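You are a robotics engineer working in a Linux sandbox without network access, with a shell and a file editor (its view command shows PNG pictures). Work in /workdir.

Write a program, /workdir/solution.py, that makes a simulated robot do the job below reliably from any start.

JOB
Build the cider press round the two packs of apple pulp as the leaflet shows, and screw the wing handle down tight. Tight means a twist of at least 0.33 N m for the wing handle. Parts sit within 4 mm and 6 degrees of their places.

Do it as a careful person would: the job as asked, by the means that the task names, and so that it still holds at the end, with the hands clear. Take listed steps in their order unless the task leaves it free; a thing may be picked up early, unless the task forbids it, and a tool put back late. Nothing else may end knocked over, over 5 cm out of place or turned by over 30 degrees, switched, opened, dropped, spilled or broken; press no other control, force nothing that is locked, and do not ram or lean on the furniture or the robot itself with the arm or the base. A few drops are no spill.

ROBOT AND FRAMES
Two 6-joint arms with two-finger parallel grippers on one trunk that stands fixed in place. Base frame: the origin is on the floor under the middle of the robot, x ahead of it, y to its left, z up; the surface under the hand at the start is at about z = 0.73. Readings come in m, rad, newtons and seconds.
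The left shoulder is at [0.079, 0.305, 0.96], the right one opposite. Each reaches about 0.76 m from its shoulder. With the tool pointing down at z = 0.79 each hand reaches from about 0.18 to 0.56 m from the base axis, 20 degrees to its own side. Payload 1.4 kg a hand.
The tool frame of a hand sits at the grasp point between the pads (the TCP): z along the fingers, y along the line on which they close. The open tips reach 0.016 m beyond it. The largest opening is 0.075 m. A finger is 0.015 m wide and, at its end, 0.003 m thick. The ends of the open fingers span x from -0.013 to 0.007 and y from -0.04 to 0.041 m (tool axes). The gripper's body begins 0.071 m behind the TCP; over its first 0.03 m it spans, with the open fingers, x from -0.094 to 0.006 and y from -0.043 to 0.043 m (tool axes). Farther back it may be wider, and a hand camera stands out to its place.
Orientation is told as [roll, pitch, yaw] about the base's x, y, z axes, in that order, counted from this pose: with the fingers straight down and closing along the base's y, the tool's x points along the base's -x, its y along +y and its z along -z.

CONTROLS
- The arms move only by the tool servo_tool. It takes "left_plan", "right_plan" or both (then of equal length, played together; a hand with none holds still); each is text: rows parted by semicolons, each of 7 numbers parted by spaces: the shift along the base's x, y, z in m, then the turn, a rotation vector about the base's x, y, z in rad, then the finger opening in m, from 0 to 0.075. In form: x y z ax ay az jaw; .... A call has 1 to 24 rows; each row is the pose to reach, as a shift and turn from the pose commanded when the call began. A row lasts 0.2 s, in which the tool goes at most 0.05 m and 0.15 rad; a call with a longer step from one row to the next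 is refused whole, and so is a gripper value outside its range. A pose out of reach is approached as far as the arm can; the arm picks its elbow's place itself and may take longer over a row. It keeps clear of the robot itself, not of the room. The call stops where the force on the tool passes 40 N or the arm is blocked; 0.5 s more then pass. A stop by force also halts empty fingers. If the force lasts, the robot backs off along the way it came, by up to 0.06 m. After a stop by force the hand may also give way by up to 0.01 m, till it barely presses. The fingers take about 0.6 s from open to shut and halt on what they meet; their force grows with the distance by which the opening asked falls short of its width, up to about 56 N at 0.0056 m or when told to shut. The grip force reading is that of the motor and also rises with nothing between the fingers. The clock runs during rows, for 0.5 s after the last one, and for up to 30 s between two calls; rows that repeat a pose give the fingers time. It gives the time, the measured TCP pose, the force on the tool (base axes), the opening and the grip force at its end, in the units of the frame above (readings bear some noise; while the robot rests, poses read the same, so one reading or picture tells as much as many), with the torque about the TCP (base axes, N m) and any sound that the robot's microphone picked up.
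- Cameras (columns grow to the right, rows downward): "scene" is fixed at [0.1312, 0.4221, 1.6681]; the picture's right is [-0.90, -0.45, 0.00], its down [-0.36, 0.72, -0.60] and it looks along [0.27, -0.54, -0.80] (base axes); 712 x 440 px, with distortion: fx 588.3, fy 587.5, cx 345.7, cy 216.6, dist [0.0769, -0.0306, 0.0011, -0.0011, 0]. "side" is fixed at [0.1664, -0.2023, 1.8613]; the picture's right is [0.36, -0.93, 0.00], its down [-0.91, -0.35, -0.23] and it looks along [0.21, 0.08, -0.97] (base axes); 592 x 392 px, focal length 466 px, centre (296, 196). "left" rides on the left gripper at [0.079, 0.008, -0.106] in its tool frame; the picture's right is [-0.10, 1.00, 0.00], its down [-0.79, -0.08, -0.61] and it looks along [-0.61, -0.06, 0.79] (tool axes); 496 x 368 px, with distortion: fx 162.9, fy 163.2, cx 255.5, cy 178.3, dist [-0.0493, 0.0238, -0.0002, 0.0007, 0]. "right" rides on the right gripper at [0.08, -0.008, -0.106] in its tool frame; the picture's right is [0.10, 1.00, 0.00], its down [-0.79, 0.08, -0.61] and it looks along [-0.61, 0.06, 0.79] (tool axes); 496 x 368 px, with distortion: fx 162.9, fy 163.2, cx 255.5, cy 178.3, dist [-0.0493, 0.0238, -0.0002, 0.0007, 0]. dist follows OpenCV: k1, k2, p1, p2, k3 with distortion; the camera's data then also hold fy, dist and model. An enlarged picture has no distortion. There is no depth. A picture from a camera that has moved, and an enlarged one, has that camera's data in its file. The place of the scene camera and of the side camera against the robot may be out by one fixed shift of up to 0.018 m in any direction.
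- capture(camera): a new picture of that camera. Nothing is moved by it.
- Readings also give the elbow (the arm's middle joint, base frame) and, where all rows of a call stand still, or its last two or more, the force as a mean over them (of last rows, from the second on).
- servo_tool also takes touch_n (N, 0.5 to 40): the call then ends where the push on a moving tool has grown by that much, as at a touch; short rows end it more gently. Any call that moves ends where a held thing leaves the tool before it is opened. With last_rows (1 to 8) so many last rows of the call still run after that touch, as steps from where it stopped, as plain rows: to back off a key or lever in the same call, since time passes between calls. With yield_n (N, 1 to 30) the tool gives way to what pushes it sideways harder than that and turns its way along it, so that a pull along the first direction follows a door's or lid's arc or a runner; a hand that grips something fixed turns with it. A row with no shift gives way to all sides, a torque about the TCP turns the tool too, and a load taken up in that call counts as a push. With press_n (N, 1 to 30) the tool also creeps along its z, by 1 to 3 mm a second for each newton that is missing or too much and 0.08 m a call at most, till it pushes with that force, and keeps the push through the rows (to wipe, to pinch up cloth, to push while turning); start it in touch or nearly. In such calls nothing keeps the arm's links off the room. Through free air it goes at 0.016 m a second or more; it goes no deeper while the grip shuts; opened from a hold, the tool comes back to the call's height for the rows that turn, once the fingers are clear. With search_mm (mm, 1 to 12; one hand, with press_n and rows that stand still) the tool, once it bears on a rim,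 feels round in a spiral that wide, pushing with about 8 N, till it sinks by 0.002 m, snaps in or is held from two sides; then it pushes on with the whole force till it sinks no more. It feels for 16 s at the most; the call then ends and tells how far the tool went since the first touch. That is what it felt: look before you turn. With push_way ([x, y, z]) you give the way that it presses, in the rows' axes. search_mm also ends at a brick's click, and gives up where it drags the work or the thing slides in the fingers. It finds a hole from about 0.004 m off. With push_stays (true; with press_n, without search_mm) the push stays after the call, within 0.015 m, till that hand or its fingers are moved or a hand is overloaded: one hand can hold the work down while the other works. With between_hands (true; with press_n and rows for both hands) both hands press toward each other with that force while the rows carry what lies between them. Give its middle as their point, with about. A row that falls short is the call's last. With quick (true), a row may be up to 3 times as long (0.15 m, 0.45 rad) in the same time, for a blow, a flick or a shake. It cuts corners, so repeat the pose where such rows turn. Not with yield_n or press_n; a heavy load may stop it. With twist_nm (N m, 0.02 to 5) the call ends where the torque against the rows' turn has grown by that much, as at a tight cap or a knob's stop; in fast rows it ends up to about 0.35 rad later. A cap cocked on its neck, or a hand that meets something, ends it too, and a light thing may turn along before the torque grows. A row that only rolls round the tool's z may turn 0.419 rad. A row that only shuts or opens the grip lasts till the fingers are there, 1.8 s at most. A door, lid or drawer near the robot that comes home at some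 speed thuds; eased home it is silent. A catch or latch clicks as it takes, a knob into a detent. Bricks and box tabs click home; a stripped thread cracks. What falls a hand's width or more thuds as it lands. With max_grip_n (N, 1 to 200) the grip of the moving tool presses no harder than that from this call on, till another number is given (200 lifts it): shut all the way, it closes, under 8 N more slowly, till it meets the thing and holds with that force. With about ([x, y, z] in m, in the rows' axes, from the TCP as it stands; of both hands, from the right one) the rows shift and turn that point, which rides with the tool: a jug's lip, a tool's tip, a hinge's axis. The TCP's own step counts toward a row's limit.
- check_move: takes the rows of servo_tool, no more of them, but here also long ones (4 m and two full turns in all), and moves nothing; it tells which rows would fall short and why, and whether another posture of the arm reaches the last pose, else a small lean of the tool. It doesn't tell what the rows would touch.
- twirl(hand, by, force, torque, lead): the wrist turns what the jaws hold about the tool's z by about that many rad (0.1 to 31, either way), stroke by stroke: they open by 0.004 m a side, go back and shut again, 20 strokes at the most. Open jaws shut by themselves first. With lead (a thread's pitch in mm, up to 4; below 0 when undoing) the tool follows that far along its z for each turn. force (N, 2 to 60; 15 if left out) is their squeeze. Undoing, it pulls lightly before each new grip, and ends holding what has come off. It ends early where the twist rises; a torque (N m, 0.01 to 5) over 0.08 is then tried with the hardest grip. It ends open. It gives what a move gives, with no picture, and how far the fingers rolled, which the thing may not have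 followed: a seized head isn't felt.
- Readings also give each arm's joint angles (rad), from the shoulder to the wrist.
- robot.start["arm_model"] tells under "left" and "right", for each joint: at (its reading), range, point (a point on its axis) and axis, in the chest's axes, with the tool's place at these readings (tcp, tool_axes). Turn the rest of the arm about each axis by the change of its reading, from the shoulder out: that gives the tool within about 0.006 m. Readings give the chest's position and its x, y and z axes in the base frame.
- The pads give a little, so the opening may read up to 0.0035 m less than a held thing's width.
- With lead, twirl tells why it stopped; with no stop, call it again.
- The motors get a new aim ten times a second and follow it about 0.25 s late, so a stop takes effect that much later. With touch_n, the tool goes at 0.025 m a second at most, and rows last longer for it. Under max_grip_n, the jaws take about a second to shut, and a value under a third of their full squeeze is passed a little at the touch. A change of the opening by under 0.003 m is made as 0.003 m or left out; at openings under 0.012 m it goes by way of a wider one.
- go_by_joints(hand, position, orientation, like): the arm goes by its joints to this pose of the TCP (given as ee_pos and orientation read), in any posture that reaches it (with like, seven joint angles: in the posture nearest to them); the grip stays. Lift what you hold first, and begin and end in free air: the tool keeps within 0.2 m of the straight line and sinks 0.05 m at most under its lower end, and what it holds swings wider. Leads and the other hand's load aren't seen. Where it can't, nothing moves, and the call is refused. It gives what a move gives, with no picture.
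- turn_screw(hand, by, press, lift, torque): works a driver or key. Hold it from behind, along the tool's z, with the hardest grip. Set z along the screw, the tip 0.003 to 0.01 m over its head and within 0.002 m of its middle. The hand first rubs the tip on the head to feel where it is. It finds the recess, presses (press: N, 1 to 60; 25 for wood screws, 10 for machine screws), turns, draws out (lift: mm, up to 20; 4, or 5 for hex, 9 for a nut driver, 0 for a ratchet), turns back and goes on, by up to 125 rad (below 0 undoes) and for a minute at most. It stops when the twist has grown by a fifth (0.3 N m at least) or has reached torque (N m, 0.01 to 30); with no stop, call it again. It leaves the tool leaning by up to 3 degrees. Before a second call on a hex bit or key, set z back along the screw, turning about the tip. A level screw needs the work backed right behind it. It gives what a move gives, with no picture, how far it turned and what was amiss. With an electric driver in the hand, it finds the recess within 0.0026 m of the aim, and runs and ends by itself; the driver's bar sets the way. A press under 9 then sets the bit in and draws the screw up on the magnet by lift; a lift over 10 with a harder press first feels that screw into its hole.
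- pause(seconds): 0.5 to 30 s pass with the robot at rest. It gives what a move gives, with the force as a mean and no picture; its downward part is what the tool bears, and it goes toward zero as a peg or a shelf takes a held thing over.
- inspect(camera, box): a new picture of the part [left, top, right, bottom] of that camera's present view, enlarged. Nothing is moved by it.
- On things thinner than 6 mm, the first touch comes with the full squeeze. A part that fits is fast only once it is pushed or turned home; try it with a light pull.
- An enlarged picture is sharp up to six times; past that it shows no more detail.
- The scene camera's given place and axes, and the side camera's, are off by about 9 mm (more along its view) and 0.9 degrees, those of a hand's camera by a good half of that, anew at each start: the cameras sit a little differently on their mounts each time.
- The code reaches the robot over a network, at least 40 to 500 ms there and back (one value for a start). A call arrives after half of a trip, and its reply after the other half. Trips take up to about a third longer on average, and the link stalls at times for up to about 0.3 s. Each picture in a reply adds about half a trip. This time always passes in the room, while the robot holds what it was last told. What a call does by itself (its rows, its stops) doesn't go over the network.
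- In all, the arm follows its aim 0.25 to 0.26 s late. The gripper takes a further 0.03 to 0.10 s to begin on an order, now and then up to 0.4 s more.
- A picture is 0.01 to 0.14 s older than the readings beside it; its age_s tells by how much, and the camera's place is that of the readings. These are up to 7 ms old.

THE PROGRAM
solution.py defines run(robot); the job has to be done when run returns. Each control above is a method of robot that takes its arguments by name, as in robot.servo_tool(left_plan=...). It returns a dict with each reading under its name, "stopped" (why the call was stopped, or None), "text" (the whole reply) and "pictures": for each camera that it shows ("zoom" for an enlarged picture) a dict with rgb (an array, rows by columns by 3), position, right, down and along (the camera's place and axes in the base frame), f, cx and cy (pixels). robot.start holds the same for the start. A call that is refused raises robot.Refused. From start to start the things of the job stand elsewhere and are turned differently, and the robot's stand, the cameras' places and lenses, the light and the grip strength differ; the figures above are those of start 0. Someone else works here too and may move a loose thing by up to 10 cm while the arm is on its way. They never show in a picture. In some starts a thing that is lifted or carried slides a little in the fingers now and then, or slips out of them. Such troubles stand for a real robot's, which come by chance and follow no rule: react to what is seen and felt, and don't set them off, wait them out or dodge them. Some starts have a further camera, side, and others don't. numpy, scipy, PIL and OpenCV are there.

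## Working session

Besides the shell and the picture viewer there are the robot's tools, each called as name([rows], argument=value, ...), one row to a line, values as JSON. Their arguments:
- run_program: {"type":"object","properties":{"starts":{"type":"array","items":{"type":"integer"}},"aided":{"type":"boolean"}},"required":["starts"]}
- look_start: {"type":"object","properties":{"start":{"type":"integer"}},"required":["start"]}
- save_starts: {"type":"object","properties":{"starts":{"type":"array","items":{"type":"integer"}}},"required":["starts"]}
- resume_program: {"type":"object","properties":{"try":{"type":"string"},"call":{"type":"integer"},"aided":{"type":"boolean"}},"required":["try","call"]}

Start 0 reads:
time_s: 0.0
left_ee_pos: [0.3066, 0.3786, 0.9714]
left_orientation: [0.009, 0.005, 0.0]
left_wrist_force: [-0.2, -1.0, -0.1]
left_wrist_torque: [-0.01, 0.02, 0.0]
left_finger_gap: 0.075
left_grasp_force: 0.0
left_joint angles: [-0.258, 0.113, 0.0, 1.74, 1.292, 1.581, -0.258]
left_elbow: [0.108, 0.313, 1.2222]
right_ee_pos: [0.3199, -0.3092, 0.9731]
right_orientation: [0.002, -0.01, 0.003]
right_wrist_force: [0.4, 0.2, -0.3]
right_wrist_torque: [-0.02, -0.02, 0.02]
right_finger_gap: 0.075
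right_grasp_force: 0.1
right_joint angles: [-0.031, 0.113, 0.0, 1.733, 1.286, 1.567, -0.035]
right_elbow: [0.1101, -0.3019, 1.2219]
chest position: [0.0, -0.0001, 0.96]
chest axes: [[1.0, -0.0004, 0.0], [0.0004, 1.0, 0.0], [0.0, 0.0, 1.0]]
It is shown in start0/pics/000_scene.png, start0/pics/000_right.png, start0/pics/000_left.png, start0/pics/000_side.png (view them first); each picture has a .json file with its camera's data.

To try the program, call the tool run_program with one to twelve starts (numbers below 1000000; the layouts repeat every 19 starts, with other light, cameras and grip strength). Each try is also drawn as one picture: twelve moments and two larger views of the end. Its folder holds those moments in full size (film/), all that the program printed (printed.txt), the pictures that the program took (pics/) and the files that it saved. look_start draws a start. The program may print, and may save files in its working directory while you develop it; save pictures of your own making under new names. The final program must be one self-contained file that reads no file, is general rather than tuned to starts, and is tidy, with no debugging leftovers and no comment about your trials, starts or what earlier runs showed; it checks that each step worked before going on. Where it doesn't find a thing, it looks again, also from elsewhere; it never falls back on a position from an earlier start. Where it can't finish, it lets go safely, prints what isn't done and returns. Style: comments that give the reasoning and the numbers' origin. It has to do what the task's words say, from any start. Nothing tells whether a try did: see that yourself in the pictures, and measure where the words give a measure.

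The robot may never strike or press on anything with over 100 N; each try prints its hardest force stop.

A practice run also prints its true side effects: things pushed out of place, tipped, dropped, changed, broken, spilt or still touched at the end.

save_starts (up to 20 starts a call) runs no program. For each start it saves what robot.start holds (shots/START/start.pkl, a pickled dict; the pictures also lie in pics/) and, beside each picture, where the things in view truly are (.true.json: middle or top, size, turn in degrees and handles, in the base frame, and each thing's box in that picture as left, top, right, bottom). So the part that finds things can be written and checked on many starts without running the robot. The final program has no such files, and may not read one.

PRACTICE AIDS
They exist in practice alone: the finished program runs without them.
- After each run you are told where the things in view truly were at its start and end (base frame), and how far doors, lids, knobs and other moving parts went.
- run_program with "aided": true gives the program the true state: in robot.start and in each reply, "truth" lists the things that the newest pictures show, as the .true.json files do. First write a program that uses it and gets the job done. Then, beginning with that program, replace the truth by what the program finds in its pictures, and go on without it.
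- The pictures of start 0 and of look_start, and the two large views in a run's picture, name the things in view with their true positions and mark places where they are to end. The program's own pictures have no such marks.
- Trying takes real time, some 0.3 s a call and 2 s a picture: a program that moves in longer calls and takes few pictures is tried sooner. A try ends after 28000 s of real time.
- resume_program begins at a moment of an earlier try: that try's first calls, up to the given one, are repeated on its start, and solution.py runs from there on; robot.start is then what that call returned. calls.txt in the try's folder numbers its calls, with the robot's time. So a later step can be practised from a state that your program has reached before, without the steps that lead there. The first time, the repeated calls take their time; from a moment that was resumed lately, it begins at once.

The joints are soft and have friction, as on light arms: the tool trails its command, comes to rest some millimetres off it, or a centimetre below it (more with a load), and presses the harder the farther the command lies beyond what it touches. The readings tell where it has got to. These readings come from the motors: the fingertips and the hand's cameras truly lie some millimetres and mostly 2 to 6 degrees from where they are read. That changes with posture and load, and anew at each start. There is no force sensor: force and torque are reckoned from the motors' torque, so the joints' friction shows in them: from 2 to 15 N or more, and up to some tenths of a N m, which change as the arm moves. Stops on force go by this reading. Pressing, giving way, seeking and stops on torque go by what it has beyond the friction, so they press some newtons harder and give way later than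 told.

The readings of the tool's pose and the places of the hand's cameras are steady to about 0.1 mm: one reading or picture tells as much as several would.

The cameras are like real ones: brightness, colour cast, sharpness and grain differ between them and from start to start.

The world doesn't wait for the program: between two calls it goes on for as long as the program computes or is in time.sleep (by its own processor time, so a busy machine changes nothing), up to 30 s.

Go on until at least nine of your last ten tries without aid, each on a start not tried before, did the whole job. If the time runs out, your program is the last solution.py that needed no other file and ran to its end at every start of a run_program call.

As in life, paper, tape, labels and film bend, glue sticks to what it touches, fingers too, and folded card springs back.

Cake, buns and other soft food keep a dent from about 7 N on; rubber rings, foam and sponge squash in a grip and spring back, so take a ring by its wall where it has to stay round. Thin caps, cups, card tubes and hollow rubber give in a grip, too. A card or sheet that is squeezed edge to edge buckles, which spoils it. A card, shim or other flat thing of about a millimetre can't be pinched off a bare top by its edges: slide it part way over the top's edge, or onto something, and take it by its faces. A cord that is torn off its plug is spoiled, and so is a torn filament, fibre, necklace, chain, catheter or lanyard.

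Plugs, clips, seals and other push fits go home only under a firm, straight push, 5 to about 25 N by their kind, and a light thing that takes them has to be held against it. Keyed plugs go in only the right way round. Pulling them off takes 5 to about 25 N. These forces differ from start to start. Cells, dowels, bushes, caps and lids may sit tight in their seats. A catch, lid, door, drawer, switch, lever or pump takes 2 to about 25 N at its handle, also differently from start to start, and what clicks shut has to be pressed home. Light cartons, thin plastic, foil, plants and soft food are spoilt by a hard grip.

```bash
cd /workdir; ls -laR . | head -60; for f in start0/pics/*.json; do echo $f; cat $f; echo; done; nproc; free -g; python3 -V
```

```text
.:
total 16
drwxr-xr-x  4 agent agent 4096 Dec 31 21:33 .
drwxr-xr-x 22 root  root  4096 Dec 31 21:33 ..
drwxr-xr-x  2 agent agent 4096 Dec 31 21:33 pics
drwxr-xr-x  3 agent agent 4096 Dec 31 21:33 start0

./pics:
total 8
drwxr-xr-x 2 agent agent 4096 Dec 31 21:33 .
drwxr-xr-x 4 agent agent 4096 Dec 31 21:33 ..

./start0:
total 12
drwxr-xr-x 3 agent agent 4096 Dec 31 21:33 .
drwxr-xr-x 4 agent agent 4096 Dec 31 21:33 ..
drwxr-xr-x 2 agent agent 4096 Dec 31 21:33 pics

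./start0/pics:
total 1400
drwxr-xr-x 2 agent agent   4096 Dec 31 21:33 .
drwxr-xr-x 3 agent agent   4096 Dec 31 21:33 ..
-rw-r--r-- 1 agent agent    277 Jan  1  1970 000_left.json
-rw-r--r-- 1 agent agent 270229 Jan  1  1970 000_left.png
-rw-r--r-- 1 agent agent    277 Jan  1  1970 000_right.json
-rw-r--r-- 1 agent agent 289546 Jan  1  1970 000_right.png
-rw-r--r-- 1 agent agent    276 Jan  1  1970 000_scene.json
-rw-r--r-- 1 agent agent 458787 Jan  1  1970 000_scene.png
-rw-r--r-- 1 agent agent    199 Jan  1  1970 000_side.json
-rw-r--r-- 1 agent agent 382683 Jan  1  1970 000_side.png
start0/pics/000_left.json
{"position": [0.2286, 0.3849, 1.0779], "right": [0.0968, 0.9953, 0.0088], "down": [0.7908, -0.0822, 0.6066], "along": [0.6045, -0.0517, -0.795], "f": 162.9, "cx": 255.5, "cy": 178.3, "fy": 163.2, "dist": [-0.0493, 0.0238, -0.0002, 0.0007, 0], "model": "radial", "age_s": 0.036}
start0/pics/000_right.json
{"position": [0.2393, -0.3183, 1.0782], "right": [-0.1019, 0.9948, 0.0014], "down": [0.7803, 0.0791, 0.6204], "along": [0.6171, 0.0643, -0.7843], "f": 162.9, "cx": 255.5, "cy": 178.3, "fy": 163.2, "dist": [-0.0493, 0.0238, -0.0002, 0.0007, 0], "model": "radial", "age_s": 0.02}
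start0/pics/000_scene.json
{"position": [0.1312, 0.4221, 1.6681], "right": [-0.895, -0.4461, 0.0], "down": [-0.3565, 0.7153, -0.601], "along": [0.2681, -0.5379, -0.7993], "f": 588.3, "cx": 345.7, "cy": 216.6, "fy": 587.5, "dist": [0.0769, -0.0306, 0.0011, -0.0011, 0], "model": "radial", "age_s": 0.029}
start0/pics/000_side.json
{"position": [0.1664, -0.2023, 1.8613], "right": [0.3575, -0.9339, 0.0], "down": [-0.9092, -0.3481, -0.2284], "along": [0.2133, 0.0816, -0.9736], "f": 465.9, "cx": 296.0, "cy": 196.0, "age_s": 0.025}
2
               total        used        free      shared  buff/cache   available
Mem:               3           0           3           0           0           3
Swap:              0           0           0
Python 3.13.15
```

View /workdir/start0/pics/000_scene.png

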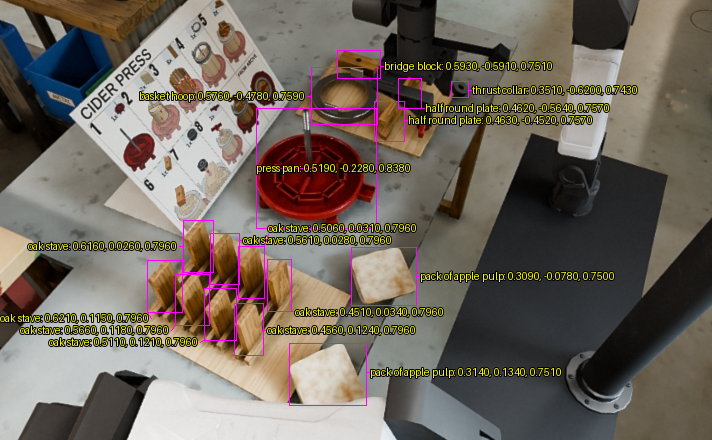

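View /workdir/start0/pics/000_side.png

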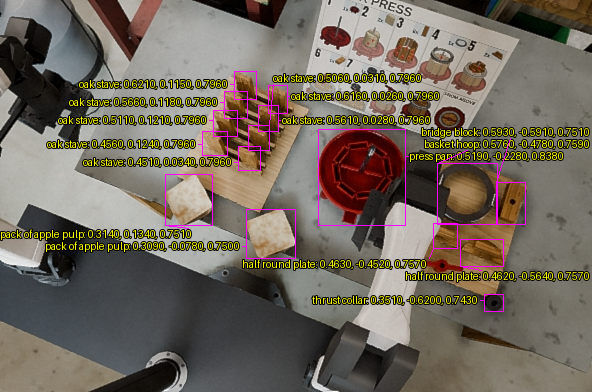

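View /workdir/start0/pics/000_left.png

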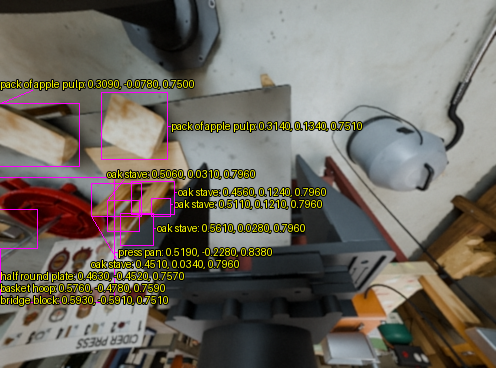

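View /workdir/start0/pics/000_right.png

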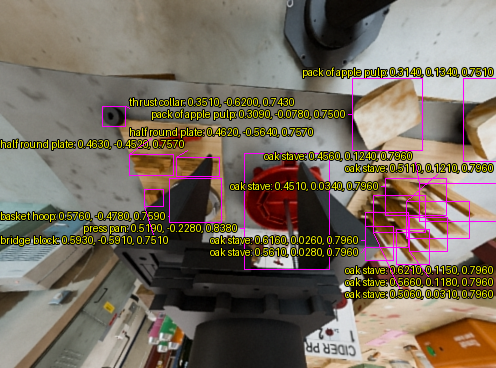

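save_starts(starts=[0,1,2,3,4,5,6,7,8,9,10,11,12,13,14,15,16,17,18])

```text
shots/0: start.pkl, pics/000_scene.true.json, pics/000_right.true.json, pics/000_left.true.json, pics/000_side.true.json
shots/1: start.pkl, pics/000_scene.true.json, pics/000_right.true.json, pics/000_left.true.json, pics/000_side.true.json
shots/2: start.pkl, pics/000_scene.true.json, pics/000_right.true.json, pics/000_left.true.json, pics/000_side.true.json
shots/3: start.pkl, pics/000_scene.true.json, pics/000_right.true.json, pics/000_left.true.json, pics/000_side.true.json
shots/4: start.pkl, pics/000_scene.true.json, pics/000_right.true.json, pics/000_left.true.json, pics/000_side.true.json
shots/5: start.pkl, pics/000_scene.true.json, pics/000_right.true.json, pics/000_left.true.json, pics/000_side.true.json
shots/6: start.pkl, pics/000_scene.true.json, pics/000_right.true.json, pics/000_left.true.json, pics/000_side.true.json
shots/7: start.pkl, pics/000_scene.true.json, pics/000_right.true.json, pics/000_left.true.json, pics/000_side.true.json
shots/8: start.pkl, pics/000_scene.true.json, pics/000_right.true.json, pics/000_left.true.json, pics/000_side.true.json
shots/9: start.pkl, pics/000_scene.true.json, pics/000_right.true.json, pics/000_left.true.json, pics/000_side.true.json
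shots/10: start.pkl, pics/000_scene.true.json, pics/000_right.true.json, pics/000_left.true.json, pics/000_side.true.json
shots/11: start.pkl, pics/000_scene.true.json, pics/000_right.true.json, pics/000_left.true.json, pics/000_side.true.json
shots/12: start.pkl, pics/000_scene.true.json, pics/000_right.true.json, pics/000_left.true.json, pics/000_side.true.json
shots/13: start.pkl, pics/000_scene.true.json, pics/000_right.true.json, pics/000_left.true.json, pics/000_side.true.json
shots/14: start.pkl, pics/000_scene.true.json, pics/000_right.true.json, pics/000_left.true.json, pics/000_side.true.json
shots/15: start.pkl, pics/000_scene.true.json, pics/000_right.true.json, pics/000_left.true.json, pics/000_side.true.json
shots/16: start.pkl, pics/000_scene.true.json, pics/000_right.true.json, pics/000_left.true.json, pics/000_side.true.json
shots/17: start.pkl, pics/000_scene.true.json, pics/000_right.true.json, pics/000_left.true.json, pics/000_side.true.json
shots/18: start.pkl, pics/000_scene.true.json, pics/000_right.true.json, pics/000_left.true.json, pics/000_side.true.json
```

```bash
cd /workdir; cat > solution.py <<'EOF'
def run(robot):
    print({k:v for k,v in robot.start.items() if k not in ('pictures',)})
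    r = robot.inspect(camera="side", box=[300,0,530,150])
    print(r['text'])
    r = robot.inspect(camera="side", box=[305,0,420,76])
    r = robot.inspect(camera="side", box=[410,20,525,96])
    r = robot.inspect(camera="side", box=[300,45,415,121])
    r = robot.inspect(camera="side", box=[390,70,505,146])
    r = robot.inspect(camera="scene", box=[60,0,300,230])
    r = robot.inspect(camera="scene", box=[240,100,400,240])
    r = robot.inspect(camera="scene", box=[300,30,480,160])
    r = robot.inspect(camera="scene", box=[130,200,330,380])
    r = robot.inspect(camera="scene", box=[270,230,440,420])
    r = robot.inspect(camera="side", box=[410,150,540,320])
    r = robot.inspect(camera="side", box=[310,120,420,230])
    r = robot.inspect(camera="side", box=[190,60,310,190])
    print(r)
EOF
```

```text
(no output)
```

run_program(starts=[0], aided=true)

```text
start 0: the program ran to its end; ended at 6 s after 13 calls; force stops 0; side effects: none; picture: runs/002_start0/film.png
truly, at the start (base frame, m): press pan middle [0.519, -0.228, 0.838], turned -84.0 degrees; oak stave middle [0.621, 0.115, 0.796], turned -93.0 degrees; oak stave middle [0.616, 0.026, 0.796], turned -93.0 degrees; oak stave middle [0.566, 0.118, 0.796], turned -93.0 degrees; oak stave middle [0.561, 0.028, 0.796], turned -93.0 degrees; oak stave middle [0.511, 0.121, 0.796], turned -93.0 degrees; oak stave middle [0.506, 0.031, 0.796], turned -93.0 degrees; oak stave middle [0.456, 0.124, 0.796], turned -93.0 degrees; oak stave middle [0.451, 0.034, 0.796], turned -93.0 degrees; pack of apple pulp middle [0.314, 0.134, 0.751], turned 141.0 degrees; half round plate middle [0.463, -0.452, 0.757], turned -90.0 degrees; pack of apple pulp middle [0.309, -0.078, 0.75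], turned 132.0 degrees; half round plate middle [0.462, -0.564, 0.757], turned -90.0 degrees; basket hoop middle [0.576, -0.478, 0.759], turned -90.0 degrees; bridge block middle [0.593, -0.591, 0.751], turned -90.0 degrees; thrust collar middle [0.351, -0.62, 0.743], turned -43.0 degrees
truly, at the end (base frame, m): press pan middle [0.519, -0.228, 0.838], turned -84.0 degrees; oak stave middle [0.621, 0.115, 0.796], turned -93.0 degrees; oak stave middle [0.616, 0.026, 0.796], turned -93.0 degrees; oak stave middle [0.566, 0.118, 0.796], turned -93.0 degrees; oak stave middle [0.561, 0.028, 0.796], turned -93.0 degrees; oak stave middle [0.511, 0.121, 0.796], turned -93.0 degrees; oak stave middle [0.506, 0.031, 0.796], turned -93.0 degrees; oak stave middle [0.456, 0.124, 0.796], turned -93.0 degrees; oak stave middle [0.451, 0.034, 0.796], turned -93.0 degrees; pack of apple pulp middle [0.314, 0.134, 0.751], turned 141.0 degrees; half round plate middle [0.463, -0.452, 0.757], turned -90.0 degrees; pack of apple pulp middle [0.309, -0.078, 0.75], turned 132.0 degrees; half round plate middle [0.462, -0.564, 0.757], turned -90.0 degrees; basket hoop middle [0.576, -0.478, 0.759], turned -90.0 degrees; bridge block middle [0.593, -0.591, 0.751], turned -90.0 degrees; thrust collar middle [0.351, -0.62, 0.743], turned -43.0 degrees
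739, 0.854]}, {'name': 'oak stave', 'centre': [0.451, 0.034, 0.796], 'size': [0.042, 0.011, 0.115], 'yaw': -93.0, 'tilt': 0, 'foot_top_z': [0.739, 0.854]}, {'name': 'pack of apple pulp', 'centre': [0.314, 0.134, 0.751], 'size': [0.095, 0.04, 0.094], 'yaw': 141.0, 'tilt': 90, 'foot_top_z': [0.719, 0.782]}, {'name': 'half round plate', 'centre': [0.463, -0.452, 0.757], 'size': [0.102, 0.044, 0.037], 'yaw': -90.0, 'tilt': 0, 'foot_top_z': [0.739, 0.776]}, {'name': 'pack of apple pulp', 'centre': [0.309, -0.078, 0.75], 'size': [0.095, 0.04, 0.094], 'yaw': 132.0, 'tilt': 90, 'foot_top_z': [0.73, 0.77]}, {'name': 'half round plate', 'centre': [0.462, -0.564, 0.757], 'size': [0.102, 0.044, 0.037], 'yaw': -90.0, 'tilt': 0, 'foot_top_z': [0.739, 0.776]}, {'name': 'basket hoop', 'centre': [0.576, -0.478, 0.759], 'size': [0.153, 0.153, 0.041], 'yaw': -90.0, 'tilt': 0, 'foot_top_z': [0.739, 0.78]}, {'name': 'bridge block', 'centre': [0.593, -0.591, 0.751], 'size': [0.036, 0.092, 0.024], 'yaw': -90.0, 'tilt': 0, 'foot_top_z': [0.739, 0.763]}, {'name': 'thrust collar', 'centre': [0.351, -0.62, 0.743], 'size': [0.038, 0.038, 0.014], 'yaw': -43.0, 'tilt': 21, 'foot_top_z': [0.727, 0.759]}], 'pictures': {'zoom': {'position': array([ 0.1664, -0.2023,  1.8613]), 'right': array([ 0.3575, -0.9339,  0.    ]), 'down': array([-0.9092, -0.3481, -0.2284]), 'along': array([ 0.2133,  0.0816, -0.9736]), 'f': 1404.9, 'cx': 434.7, 'cy': 410.1, 'age_s': 0.035, 'rgb': array([[[174, 177, 170],
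        [171, 173, 166],
        [171, 173, 168],
        ...,
        [155, 153, 150],
        [197, 195, 192],
        [201, 199, 194]],

       [[175, 177, 170],
        [172, 172, 167],
        [171, 171, 166],
        ...,
        [182, 181, 177],
        [201, 200, 196],
        [202, 201, 197]],

       [[176, 176, 170],
        [173, 173, 166],
        [173, 173, 168],
        ...,
        [197, 195, 191],
        [205, 203, 200],
        [201, 199, 196]],

       ...,

       [[121, 117, 106],
        [120, 116, 105],
        [119, 116, 104],
        ...,
        [ 22,   0,   0],
        [ 31,   4,   3],
        [ 36,   3,   2]],

       [[123, 121, 108],
        [122, 118, 107],
        [121, 117, 106],
        ...,
        [ 20,   0,   0],
        [ 24,   0,   0],
        [ 35,   4,   3]],

       [[121, 118, 107],
        [122, 119, 108],
        [123, 118, 108],
        ...,
        [ 20,   2,   3],
        [ 25,   2,   0],
        [ 34,   3,   2]]], shape=(392, 592, 3), dtype=uint8)}}}
```

```bash
cd /workdir; ls -R runs | head -80; head -c 9000 runs/002_start0/printed.txt; cat runs/002_start0/calls.txt
```

```text
runs:
002_start0

runs/002_start0:
calls.txt
film
film.png
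pics
printed.txt
solution.py

runs/002_start0/film:
00_0s.png
01_0s.png
02_0s.png
03_5s.png
04_5s.png
05_5s.png
06_5s.png
07_5s.png
08_5s.png
09_6s.png
10_6s.png
11_6s.png

runs/002_start0/pics:
000_left.json
000_left.png
000_right.json
000_right.png
000_scene.json
000_scene.png
000_side.json
000_side.png
001_zoom.json
001_zoom.png
002_zoom.json
002_zoom.png
003_zoom.json
003_zoom.png
004_zoom.json
004_zoom.png
005_zoom.json
005_zoom.png
006_zoom.json
006_zoom.png
007_zoom.json
007_zoom.png
008_zoom.json
008_zoom.png
009_zoom.json
009_zoom.png
010_zoom.json
010_zoom.png
011_zoom.json
011_zoom.png
012_zoom.json
012_zoom.png
014_zoom.json
014_zoom.png
{'stopped': None, 'text': 'time_s: 0.0\nleft_ee_pos: [0.3066, 0.3786, 0.9714]\nleft_orientation: [0.009, 0.005, 0.0]\nleft_wrist_force: [-0.2, -1.0, -0.1]\nleft_wrist_torque: [-0.01, 0.02, 0.0]\nleft_finger_gap: 0.075\nleft_grasp_force: 0.0\nleft_joint angles: [-0.258, 0.113, 0.0, 1.74, 1.292, 1.581, -0.258]\nleft_elbow: [0.108, 0.313, 1.2222]\nright_ee_pos: [0.3199, -0.3092, 0.9731]\nright_orientation: [0.002, -0.01, 0.003]\nright_wrist_force: [0.4, 0.2, -0.3]\nright_wrist_torque: [-0.02, -0.02, 0.02]\nright_finger_gap: 0.075\nright_grasp_force: 0.1\nright_joint angles: [-0.031, 0.113, 0.0, 1.733, 1.286, 1.567, -0.035]\nright_elbow: [0.1101, -0.3019, 1.2219]\nchest position: [0.0, -0.0001, 0.96]\nchest axes: [[1.0, -0.0004, 0.0], [0.0004, 1.0, 0.0], [0.0, 0.0, 1.0]]', 'time_s': 0.0, 'left_ee_pos': [0.3066, 0.3786, 0.9714], 'left_orientation': [0.009, 0.005, 0.0], 'left_wrist_force': [-0.2, -1.0, -0.1], 'left_wrist_torque': [-0.01, 0.02, 0.0], 'left_finger_gap': 0.075, 'left_grasp_force': 0.0, 'left_joint angles': [-0.258, 0.113, 0.0, 1.74, 1.292, 1.581, -0.258], 'left_elbow': [0.108, 0.313, 1.2222], 'right_ee_pos': [0.3199,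 -0.3092, 0.9731], 'right_orientation': [0.002, -0.01, 0.003], 'right_wrist_force': [0.4, 0.2, -0.3], 'right_wrist_torque': [-0.02, -0.02, 0.02], 'right_finger_gap': 0.075, 'right_grasp_force': 0.1, 'right_joint angles': [-0.031, 0.113, 0.0, 1.733, 1.286, 1.567, -0.035], 'right_elbow': [0.1101, -0.3019, 1.2219], 'chest position': [0.0, -0.0001, 0.96], 'chest axes': [[1.0, -0.0004, 0.0], [0.0004, 1.0, 0.0], [0.0, 0.0, 1.0]], 'truth': [{'name': 'press pan', 'centre': [0.519, -0.228, 0.838], 'size': [0.214, 0.239, 0.216], 'yaw': -84.0, 'tilt': 0, 'foot_top_z': [0.73, 0.945]}, {'name': 'oak stave', 'centre': [0.621, 0.115, 0.796], 'size': [0.042, 0.011, 0.115], 'yaw': -93.0, 'tilt': 0, 'foot_top_z': [0.739, 0.854]}, {'name': 'oak stave', 'centre': [0.616, 0.026, 0.796], 'size': [0.042, 0.011, 0.115], 'yaw': -93.0, 'tilt': 0, 'foot_top_z': [0.739, 0.854]}, {'name': 'oak stave', 'centre': [0.566, 0.118, 0.796], 'size': [0.042, 0.011, 0.115], 'yaw': -93.0, 'tilt': 0, 'foot_top_z': [0.739, 0.854]}, {'name': 'oak stave', 'centre': [0.561, 0.028, 0.796], 'size': [0.042, 0.011, 0.115], 'yaw': -93.0, 'tilt': 0, 'foot_top_z': [0.739, 0.854]}, {'name': 'oak stave', 'centre': [0.511, 0.121, 0.796], 'size': [0.042, 0.011, 0.115], 'yaw': -93.0, 'tilt': 0, 'foot_top_z': [0.739, 0.854]}, {'name': 'oak stave', 'centre': [0.506, 0.031, 0.796], 'size': [0.042, 0.011, 0.115], 'yaw': -93.0, 'tilt': 0, 'foot_top_z': [0.739, 0.854]}, {'name': 'oak stave', 'centre': [0.456, 0.124, 0.796], 'size': [0.042, 0.011, 0.115], 'yaw': -93.0, 'tilt': 0, 'foot_top_z': [0.739, 0.854]}, {'name': 'oak stave', 'centre': [0.451, 0.034, 0.796], 'size': [0.042, 0.011, 0.115], 'yaw': -93.0, 'tilt': 0, 'foot_top_z': [0.739, 0.854]}, {'name': 'pack of apple pulp', 'centre': [0.314, 0.134, 0.751], 'size': [0.095, 0.04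, 0.094], 'yaw': 141.0, 'tilt': 90, 'foot_top_z': [0.719, 0.782]}, {'name': 'half round plate', 'centre': [0.463, -0.452, 0.757], 'size': [0.102, 0.044, 0.037], 'yaw': -90.0, 'tilt': 0, 'foot_top_z': [0.739, 0.776]}, {'name': 'pack of apple pulp', 'centre': [0.309, -0.078, 0.75], 'size': [0.095, 0.04, 0.094], 'yaw': 132.0, 'tilt': 90, 'foot_top_z': [0.73, 0.77]}, {'name': 'half round plate', 'centre': [0.462, -0.564, 0.757], 'size': [0.102, 0.044, 0.037], 'yaw': -90.0, 'tilt': 0, 'foot_top_z': [0.739, 0.776]}, {'name': 'basket hoop', 'centre': [0.576, -0.478, 0.759], 'size': [0.153, 0.153, 0.041], 'yaw': -90.0, 'tilt': 0, 'foot_top_z': [0.739, 0.78]}, {'name': 'bridge block', 'centre': [0.593, -0.591, 0.751], 'size': [0.036, 0.092, 0.024], 'yaw': -90.0, 'tilt': 0, 'foot_top_z': [0.739, 0.763]}, {'name': 'thrust collar', 'centre': [0.351, -0.62, 0.743], 'size': [0.038, 0.038, 0.014], 'yaw': -43.0, 'tilt': 21, 'foot_top_z': [0.727, 0.759]}], 'arm_model': {'left': {'at': [-0.25901, 0.1131, 0.00017, 1.74062, 1.29102, 1.58144, -0.25796], 'range': [[-2.58309, 3.01942], [-1.53589, 2.05949], [0.0, 0.0], [0.03491, 3.05433], [-1.53589, 1.53589], [0.03491, 3.10669], [-2.05949, 2.05949]], 'point': [[0.06, 0.3, -0.0409], [0.0793, 0.3051, 0.0], [0.0793, 0.3051, 0.0], [0.1081, 0.3127, 0.2623], [0.3517, 0.3773, 0.2515], [0.3897, 0.3873, 0.1774], [0.3513, 0.3776, 0.1422]], 'axis': [[0.0, 0.0, -1.0], [-0.2561, 0.9667, 0.0], [0.0, 0.0, 0.0], [-0.2561, 0.9667, 0.0], [-0.2561, 0.9667, 0.0], [0.9666, 0.2561, -0.0032], [0.0058, -0.0094, 0.9999]], 'slides': [False, False, False, False, False, False, False], 'tcp': [0.3066, 0.3787, 0.0115], 'tool_axes': [[-1.0, -0.0011, 0.0057], [-0.001, 1.0, 0.0094], [-0.0058, 0.0094, -0.9999]]}, 'right': {'at': [-0.03054, 0.11275, 0.0, 1.73241, 1.28613, 1.56818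, -0.03526], 'range': [[-2.58309, 3.01942], [-1.53589, 2.05949], [0.0, 0.0], [0.03491, 3.05433], [-1.53589, 1.53589], [0.03491, 3.10669], [-2.05949, 2.05949]], 'point': [[0.06, -0.3, -0.0409], [0.08, -0.3006, 0.0], [0.08, -0.3006, 0.0], [0.1097, -0.3015, 0.2623], [0.3617, -0.3092, 0.2537], [0.4019, -0.3105, 0.1801], [0.3628, -0.3092, 0.1444]], 'axis': [[0.0, 0.0, 1.0], [0.0306, 0.9995, 0.0], [0.0, 0.0, 0.0], [0.0306, 0.9995, 0.0], [0.0306, 0.9995, 0.0], [-0.9995, 0.0306, -0.0103], [0.0104, 0.0024, -0.9999]], 'slides': [False, False, False, False, False, False, False], 'tcp': [0.3201, -0.3091, 0.013], 'tool_axes': [[-0.9999, -0.0046, -0.0104], [-0.0046, 1.0, 0.0023], [0.0104, 0.0024, -0.9999]]}}}
2.57 times; it has an f, cx and cy of its own
{'stopped': None, 'text': '3.02 times; it has an f, cx and cy of its own', '3.02 times; it has an f, cx and cy of its own': '', 'truth': [{'name': 'press pan', 'centre': [0.519, -0.228, 0.838], 'size': [0.214, 0.239, 0.216], 'yaw': -84.0, 'tilt': 0, 'foot_top_z': [0.73, 0.945]}, {'name': 'oak stave', 'centre': [0.621, 0.115, 0.796], 'size': [0.042, 0.011, 0.115], 'yaw': -93.0, 'tilt': 0, 'foot_top_z': [0.739, 0.854]}, {'name': 'oak stave', 'centre': [0.616, 0.026, 0.796], 'size': [0.042, 0.011, 0.115], 'yaw': -93.0, 'tilt': 0, 'foot_top_z': [0.739, 0.854]}, {'name': 'oak stave', 'centre': [0.566, 0.118, 0.796], 'size': [0.042, 0.011, 0.115], 'yaw': -93.0, 'tilt': 0, 'foot_top_z': [0.739, 0.854]}, {'name': 'oak stave', 'centre': [0.561, 0.028, 0.796], 'size': [0.042, 0.011, 0.115], 'yaw': -93.0, 'tilt': 0, 'foot_top_z': [0.739, 0.854]}, {'name': 'oak stave', 'centre': [0.511, 0.121, 0.796], 'size': [0.042, 0.011, 0.115], 'yaw': -93.0, 'tilt': 0, 'foot_top_z': [0.739, 0.854]}, {'name': 'oak stave', 'centre': [0.506, 0.031, 0.796], 'size':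 [0.042, 0.011, 0.115], 'yaw': -93.0, 'tilt': 0, 'foot_top_z': [0.739, 0.854]}, {'name': 'oak stave', 'centre': [0.456, 0.124, 0.796], 'size': [0.042, 0.011, 0.115], 'yaw': -93.0, 'tilt': 0, 'foot_top_z': [0.739, 0.854]}, {'name': 'oak stave', 'centre': [0.451, 0.034, 0.796], 'size': [0.042, 0.011, 0.115], 'yaw': -93.0, 'tilt': 0, 'foot_top_z': [0.739, 0.854]}, {'name': 'pack of apple pulp', 'centre': [0.314, 0.134, 0.751], 'size': [0.095, 0.04, 0.094], 'yaw': 141.0, 'tilt': 90, 'foot_top_z': [0.719, 0.782]}, {'name': 'half round plate', 'centre': [0.463, -0.452, 0.757], 'size': [0.102, 0.044, 0.037], 'yaw': -90.0, 'tilt': 0, 'foot_top_z': [0.739, 0.776]}, {'name': 'pack of apple pulp', 'centre': [0.309, -0.078, 0.75], 'size': [0.095, 0.04, 0.094], 'yaw': 132.0, 'tilt': 90, 'foot_top_z': [0.73, 0.77]}, {'name': 'half round plate', 'centre': [0.462, -0.564, 0.757], 'size': [0.102, 0.044, 0.037], 'yaw': -90.0, 'tilt': 0, 'foot_top_z': [0.739, 0.776]}, {'name': 'basket hoop', 'centre': [0.576, -0.478, 0.759], 'size': [0.153, 0.153, 0.041], 'yaw': -90.0, 'tilt': 0, 'foot_top_z': [0.739, 0.78]}, {'name': 'bridge block', 'centre': [0.593, -0.591, 0.751], 'size': [0.036, 0.092, 0.024], 'yaw': -90.0, 'tilt': 0, 'foot_top_z': [0.739, 0.763]}, {'name': 'thrust collar', 'centre': [0.351, -0.62, 0.743], 'size': [0.038, 0.038, 0.014], 'yaw': -43.0, 'tilt': 21, 'foot_top_z': [0.727, 0.759]}], 'pictures': {'zoom': {'position': array([ 0.1664, -0.2023,  1.8613]), 'right': array([ 0.3575, -0.9339,  0.    ]), 'down': array([-0.9092, -0.3481, -0.2284]), 'along': array([ 0.2133,  0.0816, -0.9736]), 'f': 1404.9, 'cx': 434.7, 'cy': 410.1, 'age_s': 0.035, 'rgb': array([[[174, 177, 170],
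        [171, 173, 166],
        [171, 173, 168],
        ...,
        [155, 153, 150],
        [197, 195, 192],
        [201, 199, 194]],

       [[175, 177, 170],
        [172, 172, 167],
        [171, 171, 166],
        ...,
        [182, 181, 177],
        [201, 200, 196],
        [202, 201, 197]],

       [[176, 176, 170],
        [173, 173, 166],
        [173, 173, 168],
        ...,
        [197, 195, 191],
        [205, 203, 200],
        [201, 199, 196]],

       ...,

       [[121, 117, 106],
        [120, 116, 105],
        [119, 116, 104],
        ...,
        [ 22,   0,   0],
        [ 31,   4,   3],
        [ 36,   3,   2]],

       [[123, 121, 108],
        [122, 118, 107],
        [121, 117, 106],
        ...,
        [ 20,   0,   0],1 0.2 s inspect
2 0.6 s inspect
3 1.1 s inspect
4 1.5 s inspect
5 1.9 s inspect
6 2.4 s inspect
7 2.8 s inspect
8 3.3 s inspect
9 3.7 s inspect
10 4.2 s inspect
11 4.6 s inspect
12 5.0 s inspect
13 5.5 s inspect
```

View /workdir/runs/002_start0/pics/001_zoom.png

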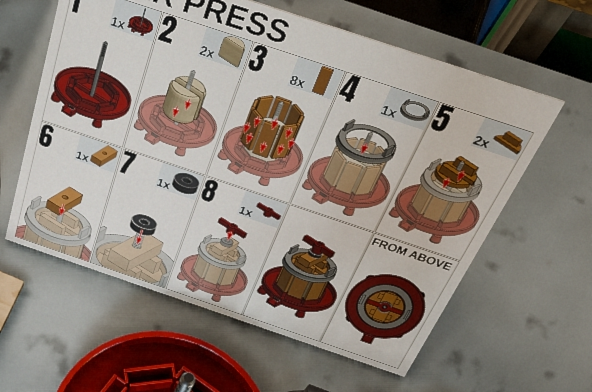

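```bash
cd /workdir; cat > mont.py <<'EOF'
import sys, cv2, numpy as np
def mont(files, out, cols=2, scale=1.0, label=True):
    ims=[cv2.imread(f) if isinstance(f,str) else f for f in files]
    ims=[cv2.resize(i,None,fx=scale,fy=scale,interpolation=cv2.INTER_CUBIC if scale>1 else cv2.INTER_AREA) if scale!=1 else i.copy() for i in ims]
    h=max(i.shape[0] for i in ims); w=max(i.shape[1] for i in ims)
    rows=(len(ims)+cols-1)//cols
    M=np.zeros((rows*h,cols*w,3),np.uint8)
    for k,i in enumerate(ims):
        if label and isinstance(files[k],str):
            p=files[k].split('/'); cv2.putText(i,(p[1]+' ' if len(p)>2 else '')+p[-1][:-4],(3,12),0,0.45,(0,255,255),1)
        M[(k//cols)*h:(k//cols)*h+i.shape[0],(k%cols)*w:(k%cols)*w+i.shape[1]]=i
    cv2.imwrite(out,M)
if __name__=='__main__':
    mont(sys.argv[4:],sys.argv[1],int(sys.argv[2]),float(sys.argv[3]))
EOF
P=runs/002_start0/pics; python3 mont.py /tmp/a.png 2 1.3 $P/002_zoom.png $P/003_zoom.png $P/004_zoom.png $P/005_zoom.png;  python3 mont.py /tmp/b.png 2 1 $P/007_zoom.png $P/008_zoom.png $P/009_zoom.png $P/010_zoom.png; python3 mont.py /tmp/c.png 2 1.2 $P/011_zoom.png $P/012_zoom.png $P/014_zoom.png $P/006_zoom.png
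```

```text
(no output)
```

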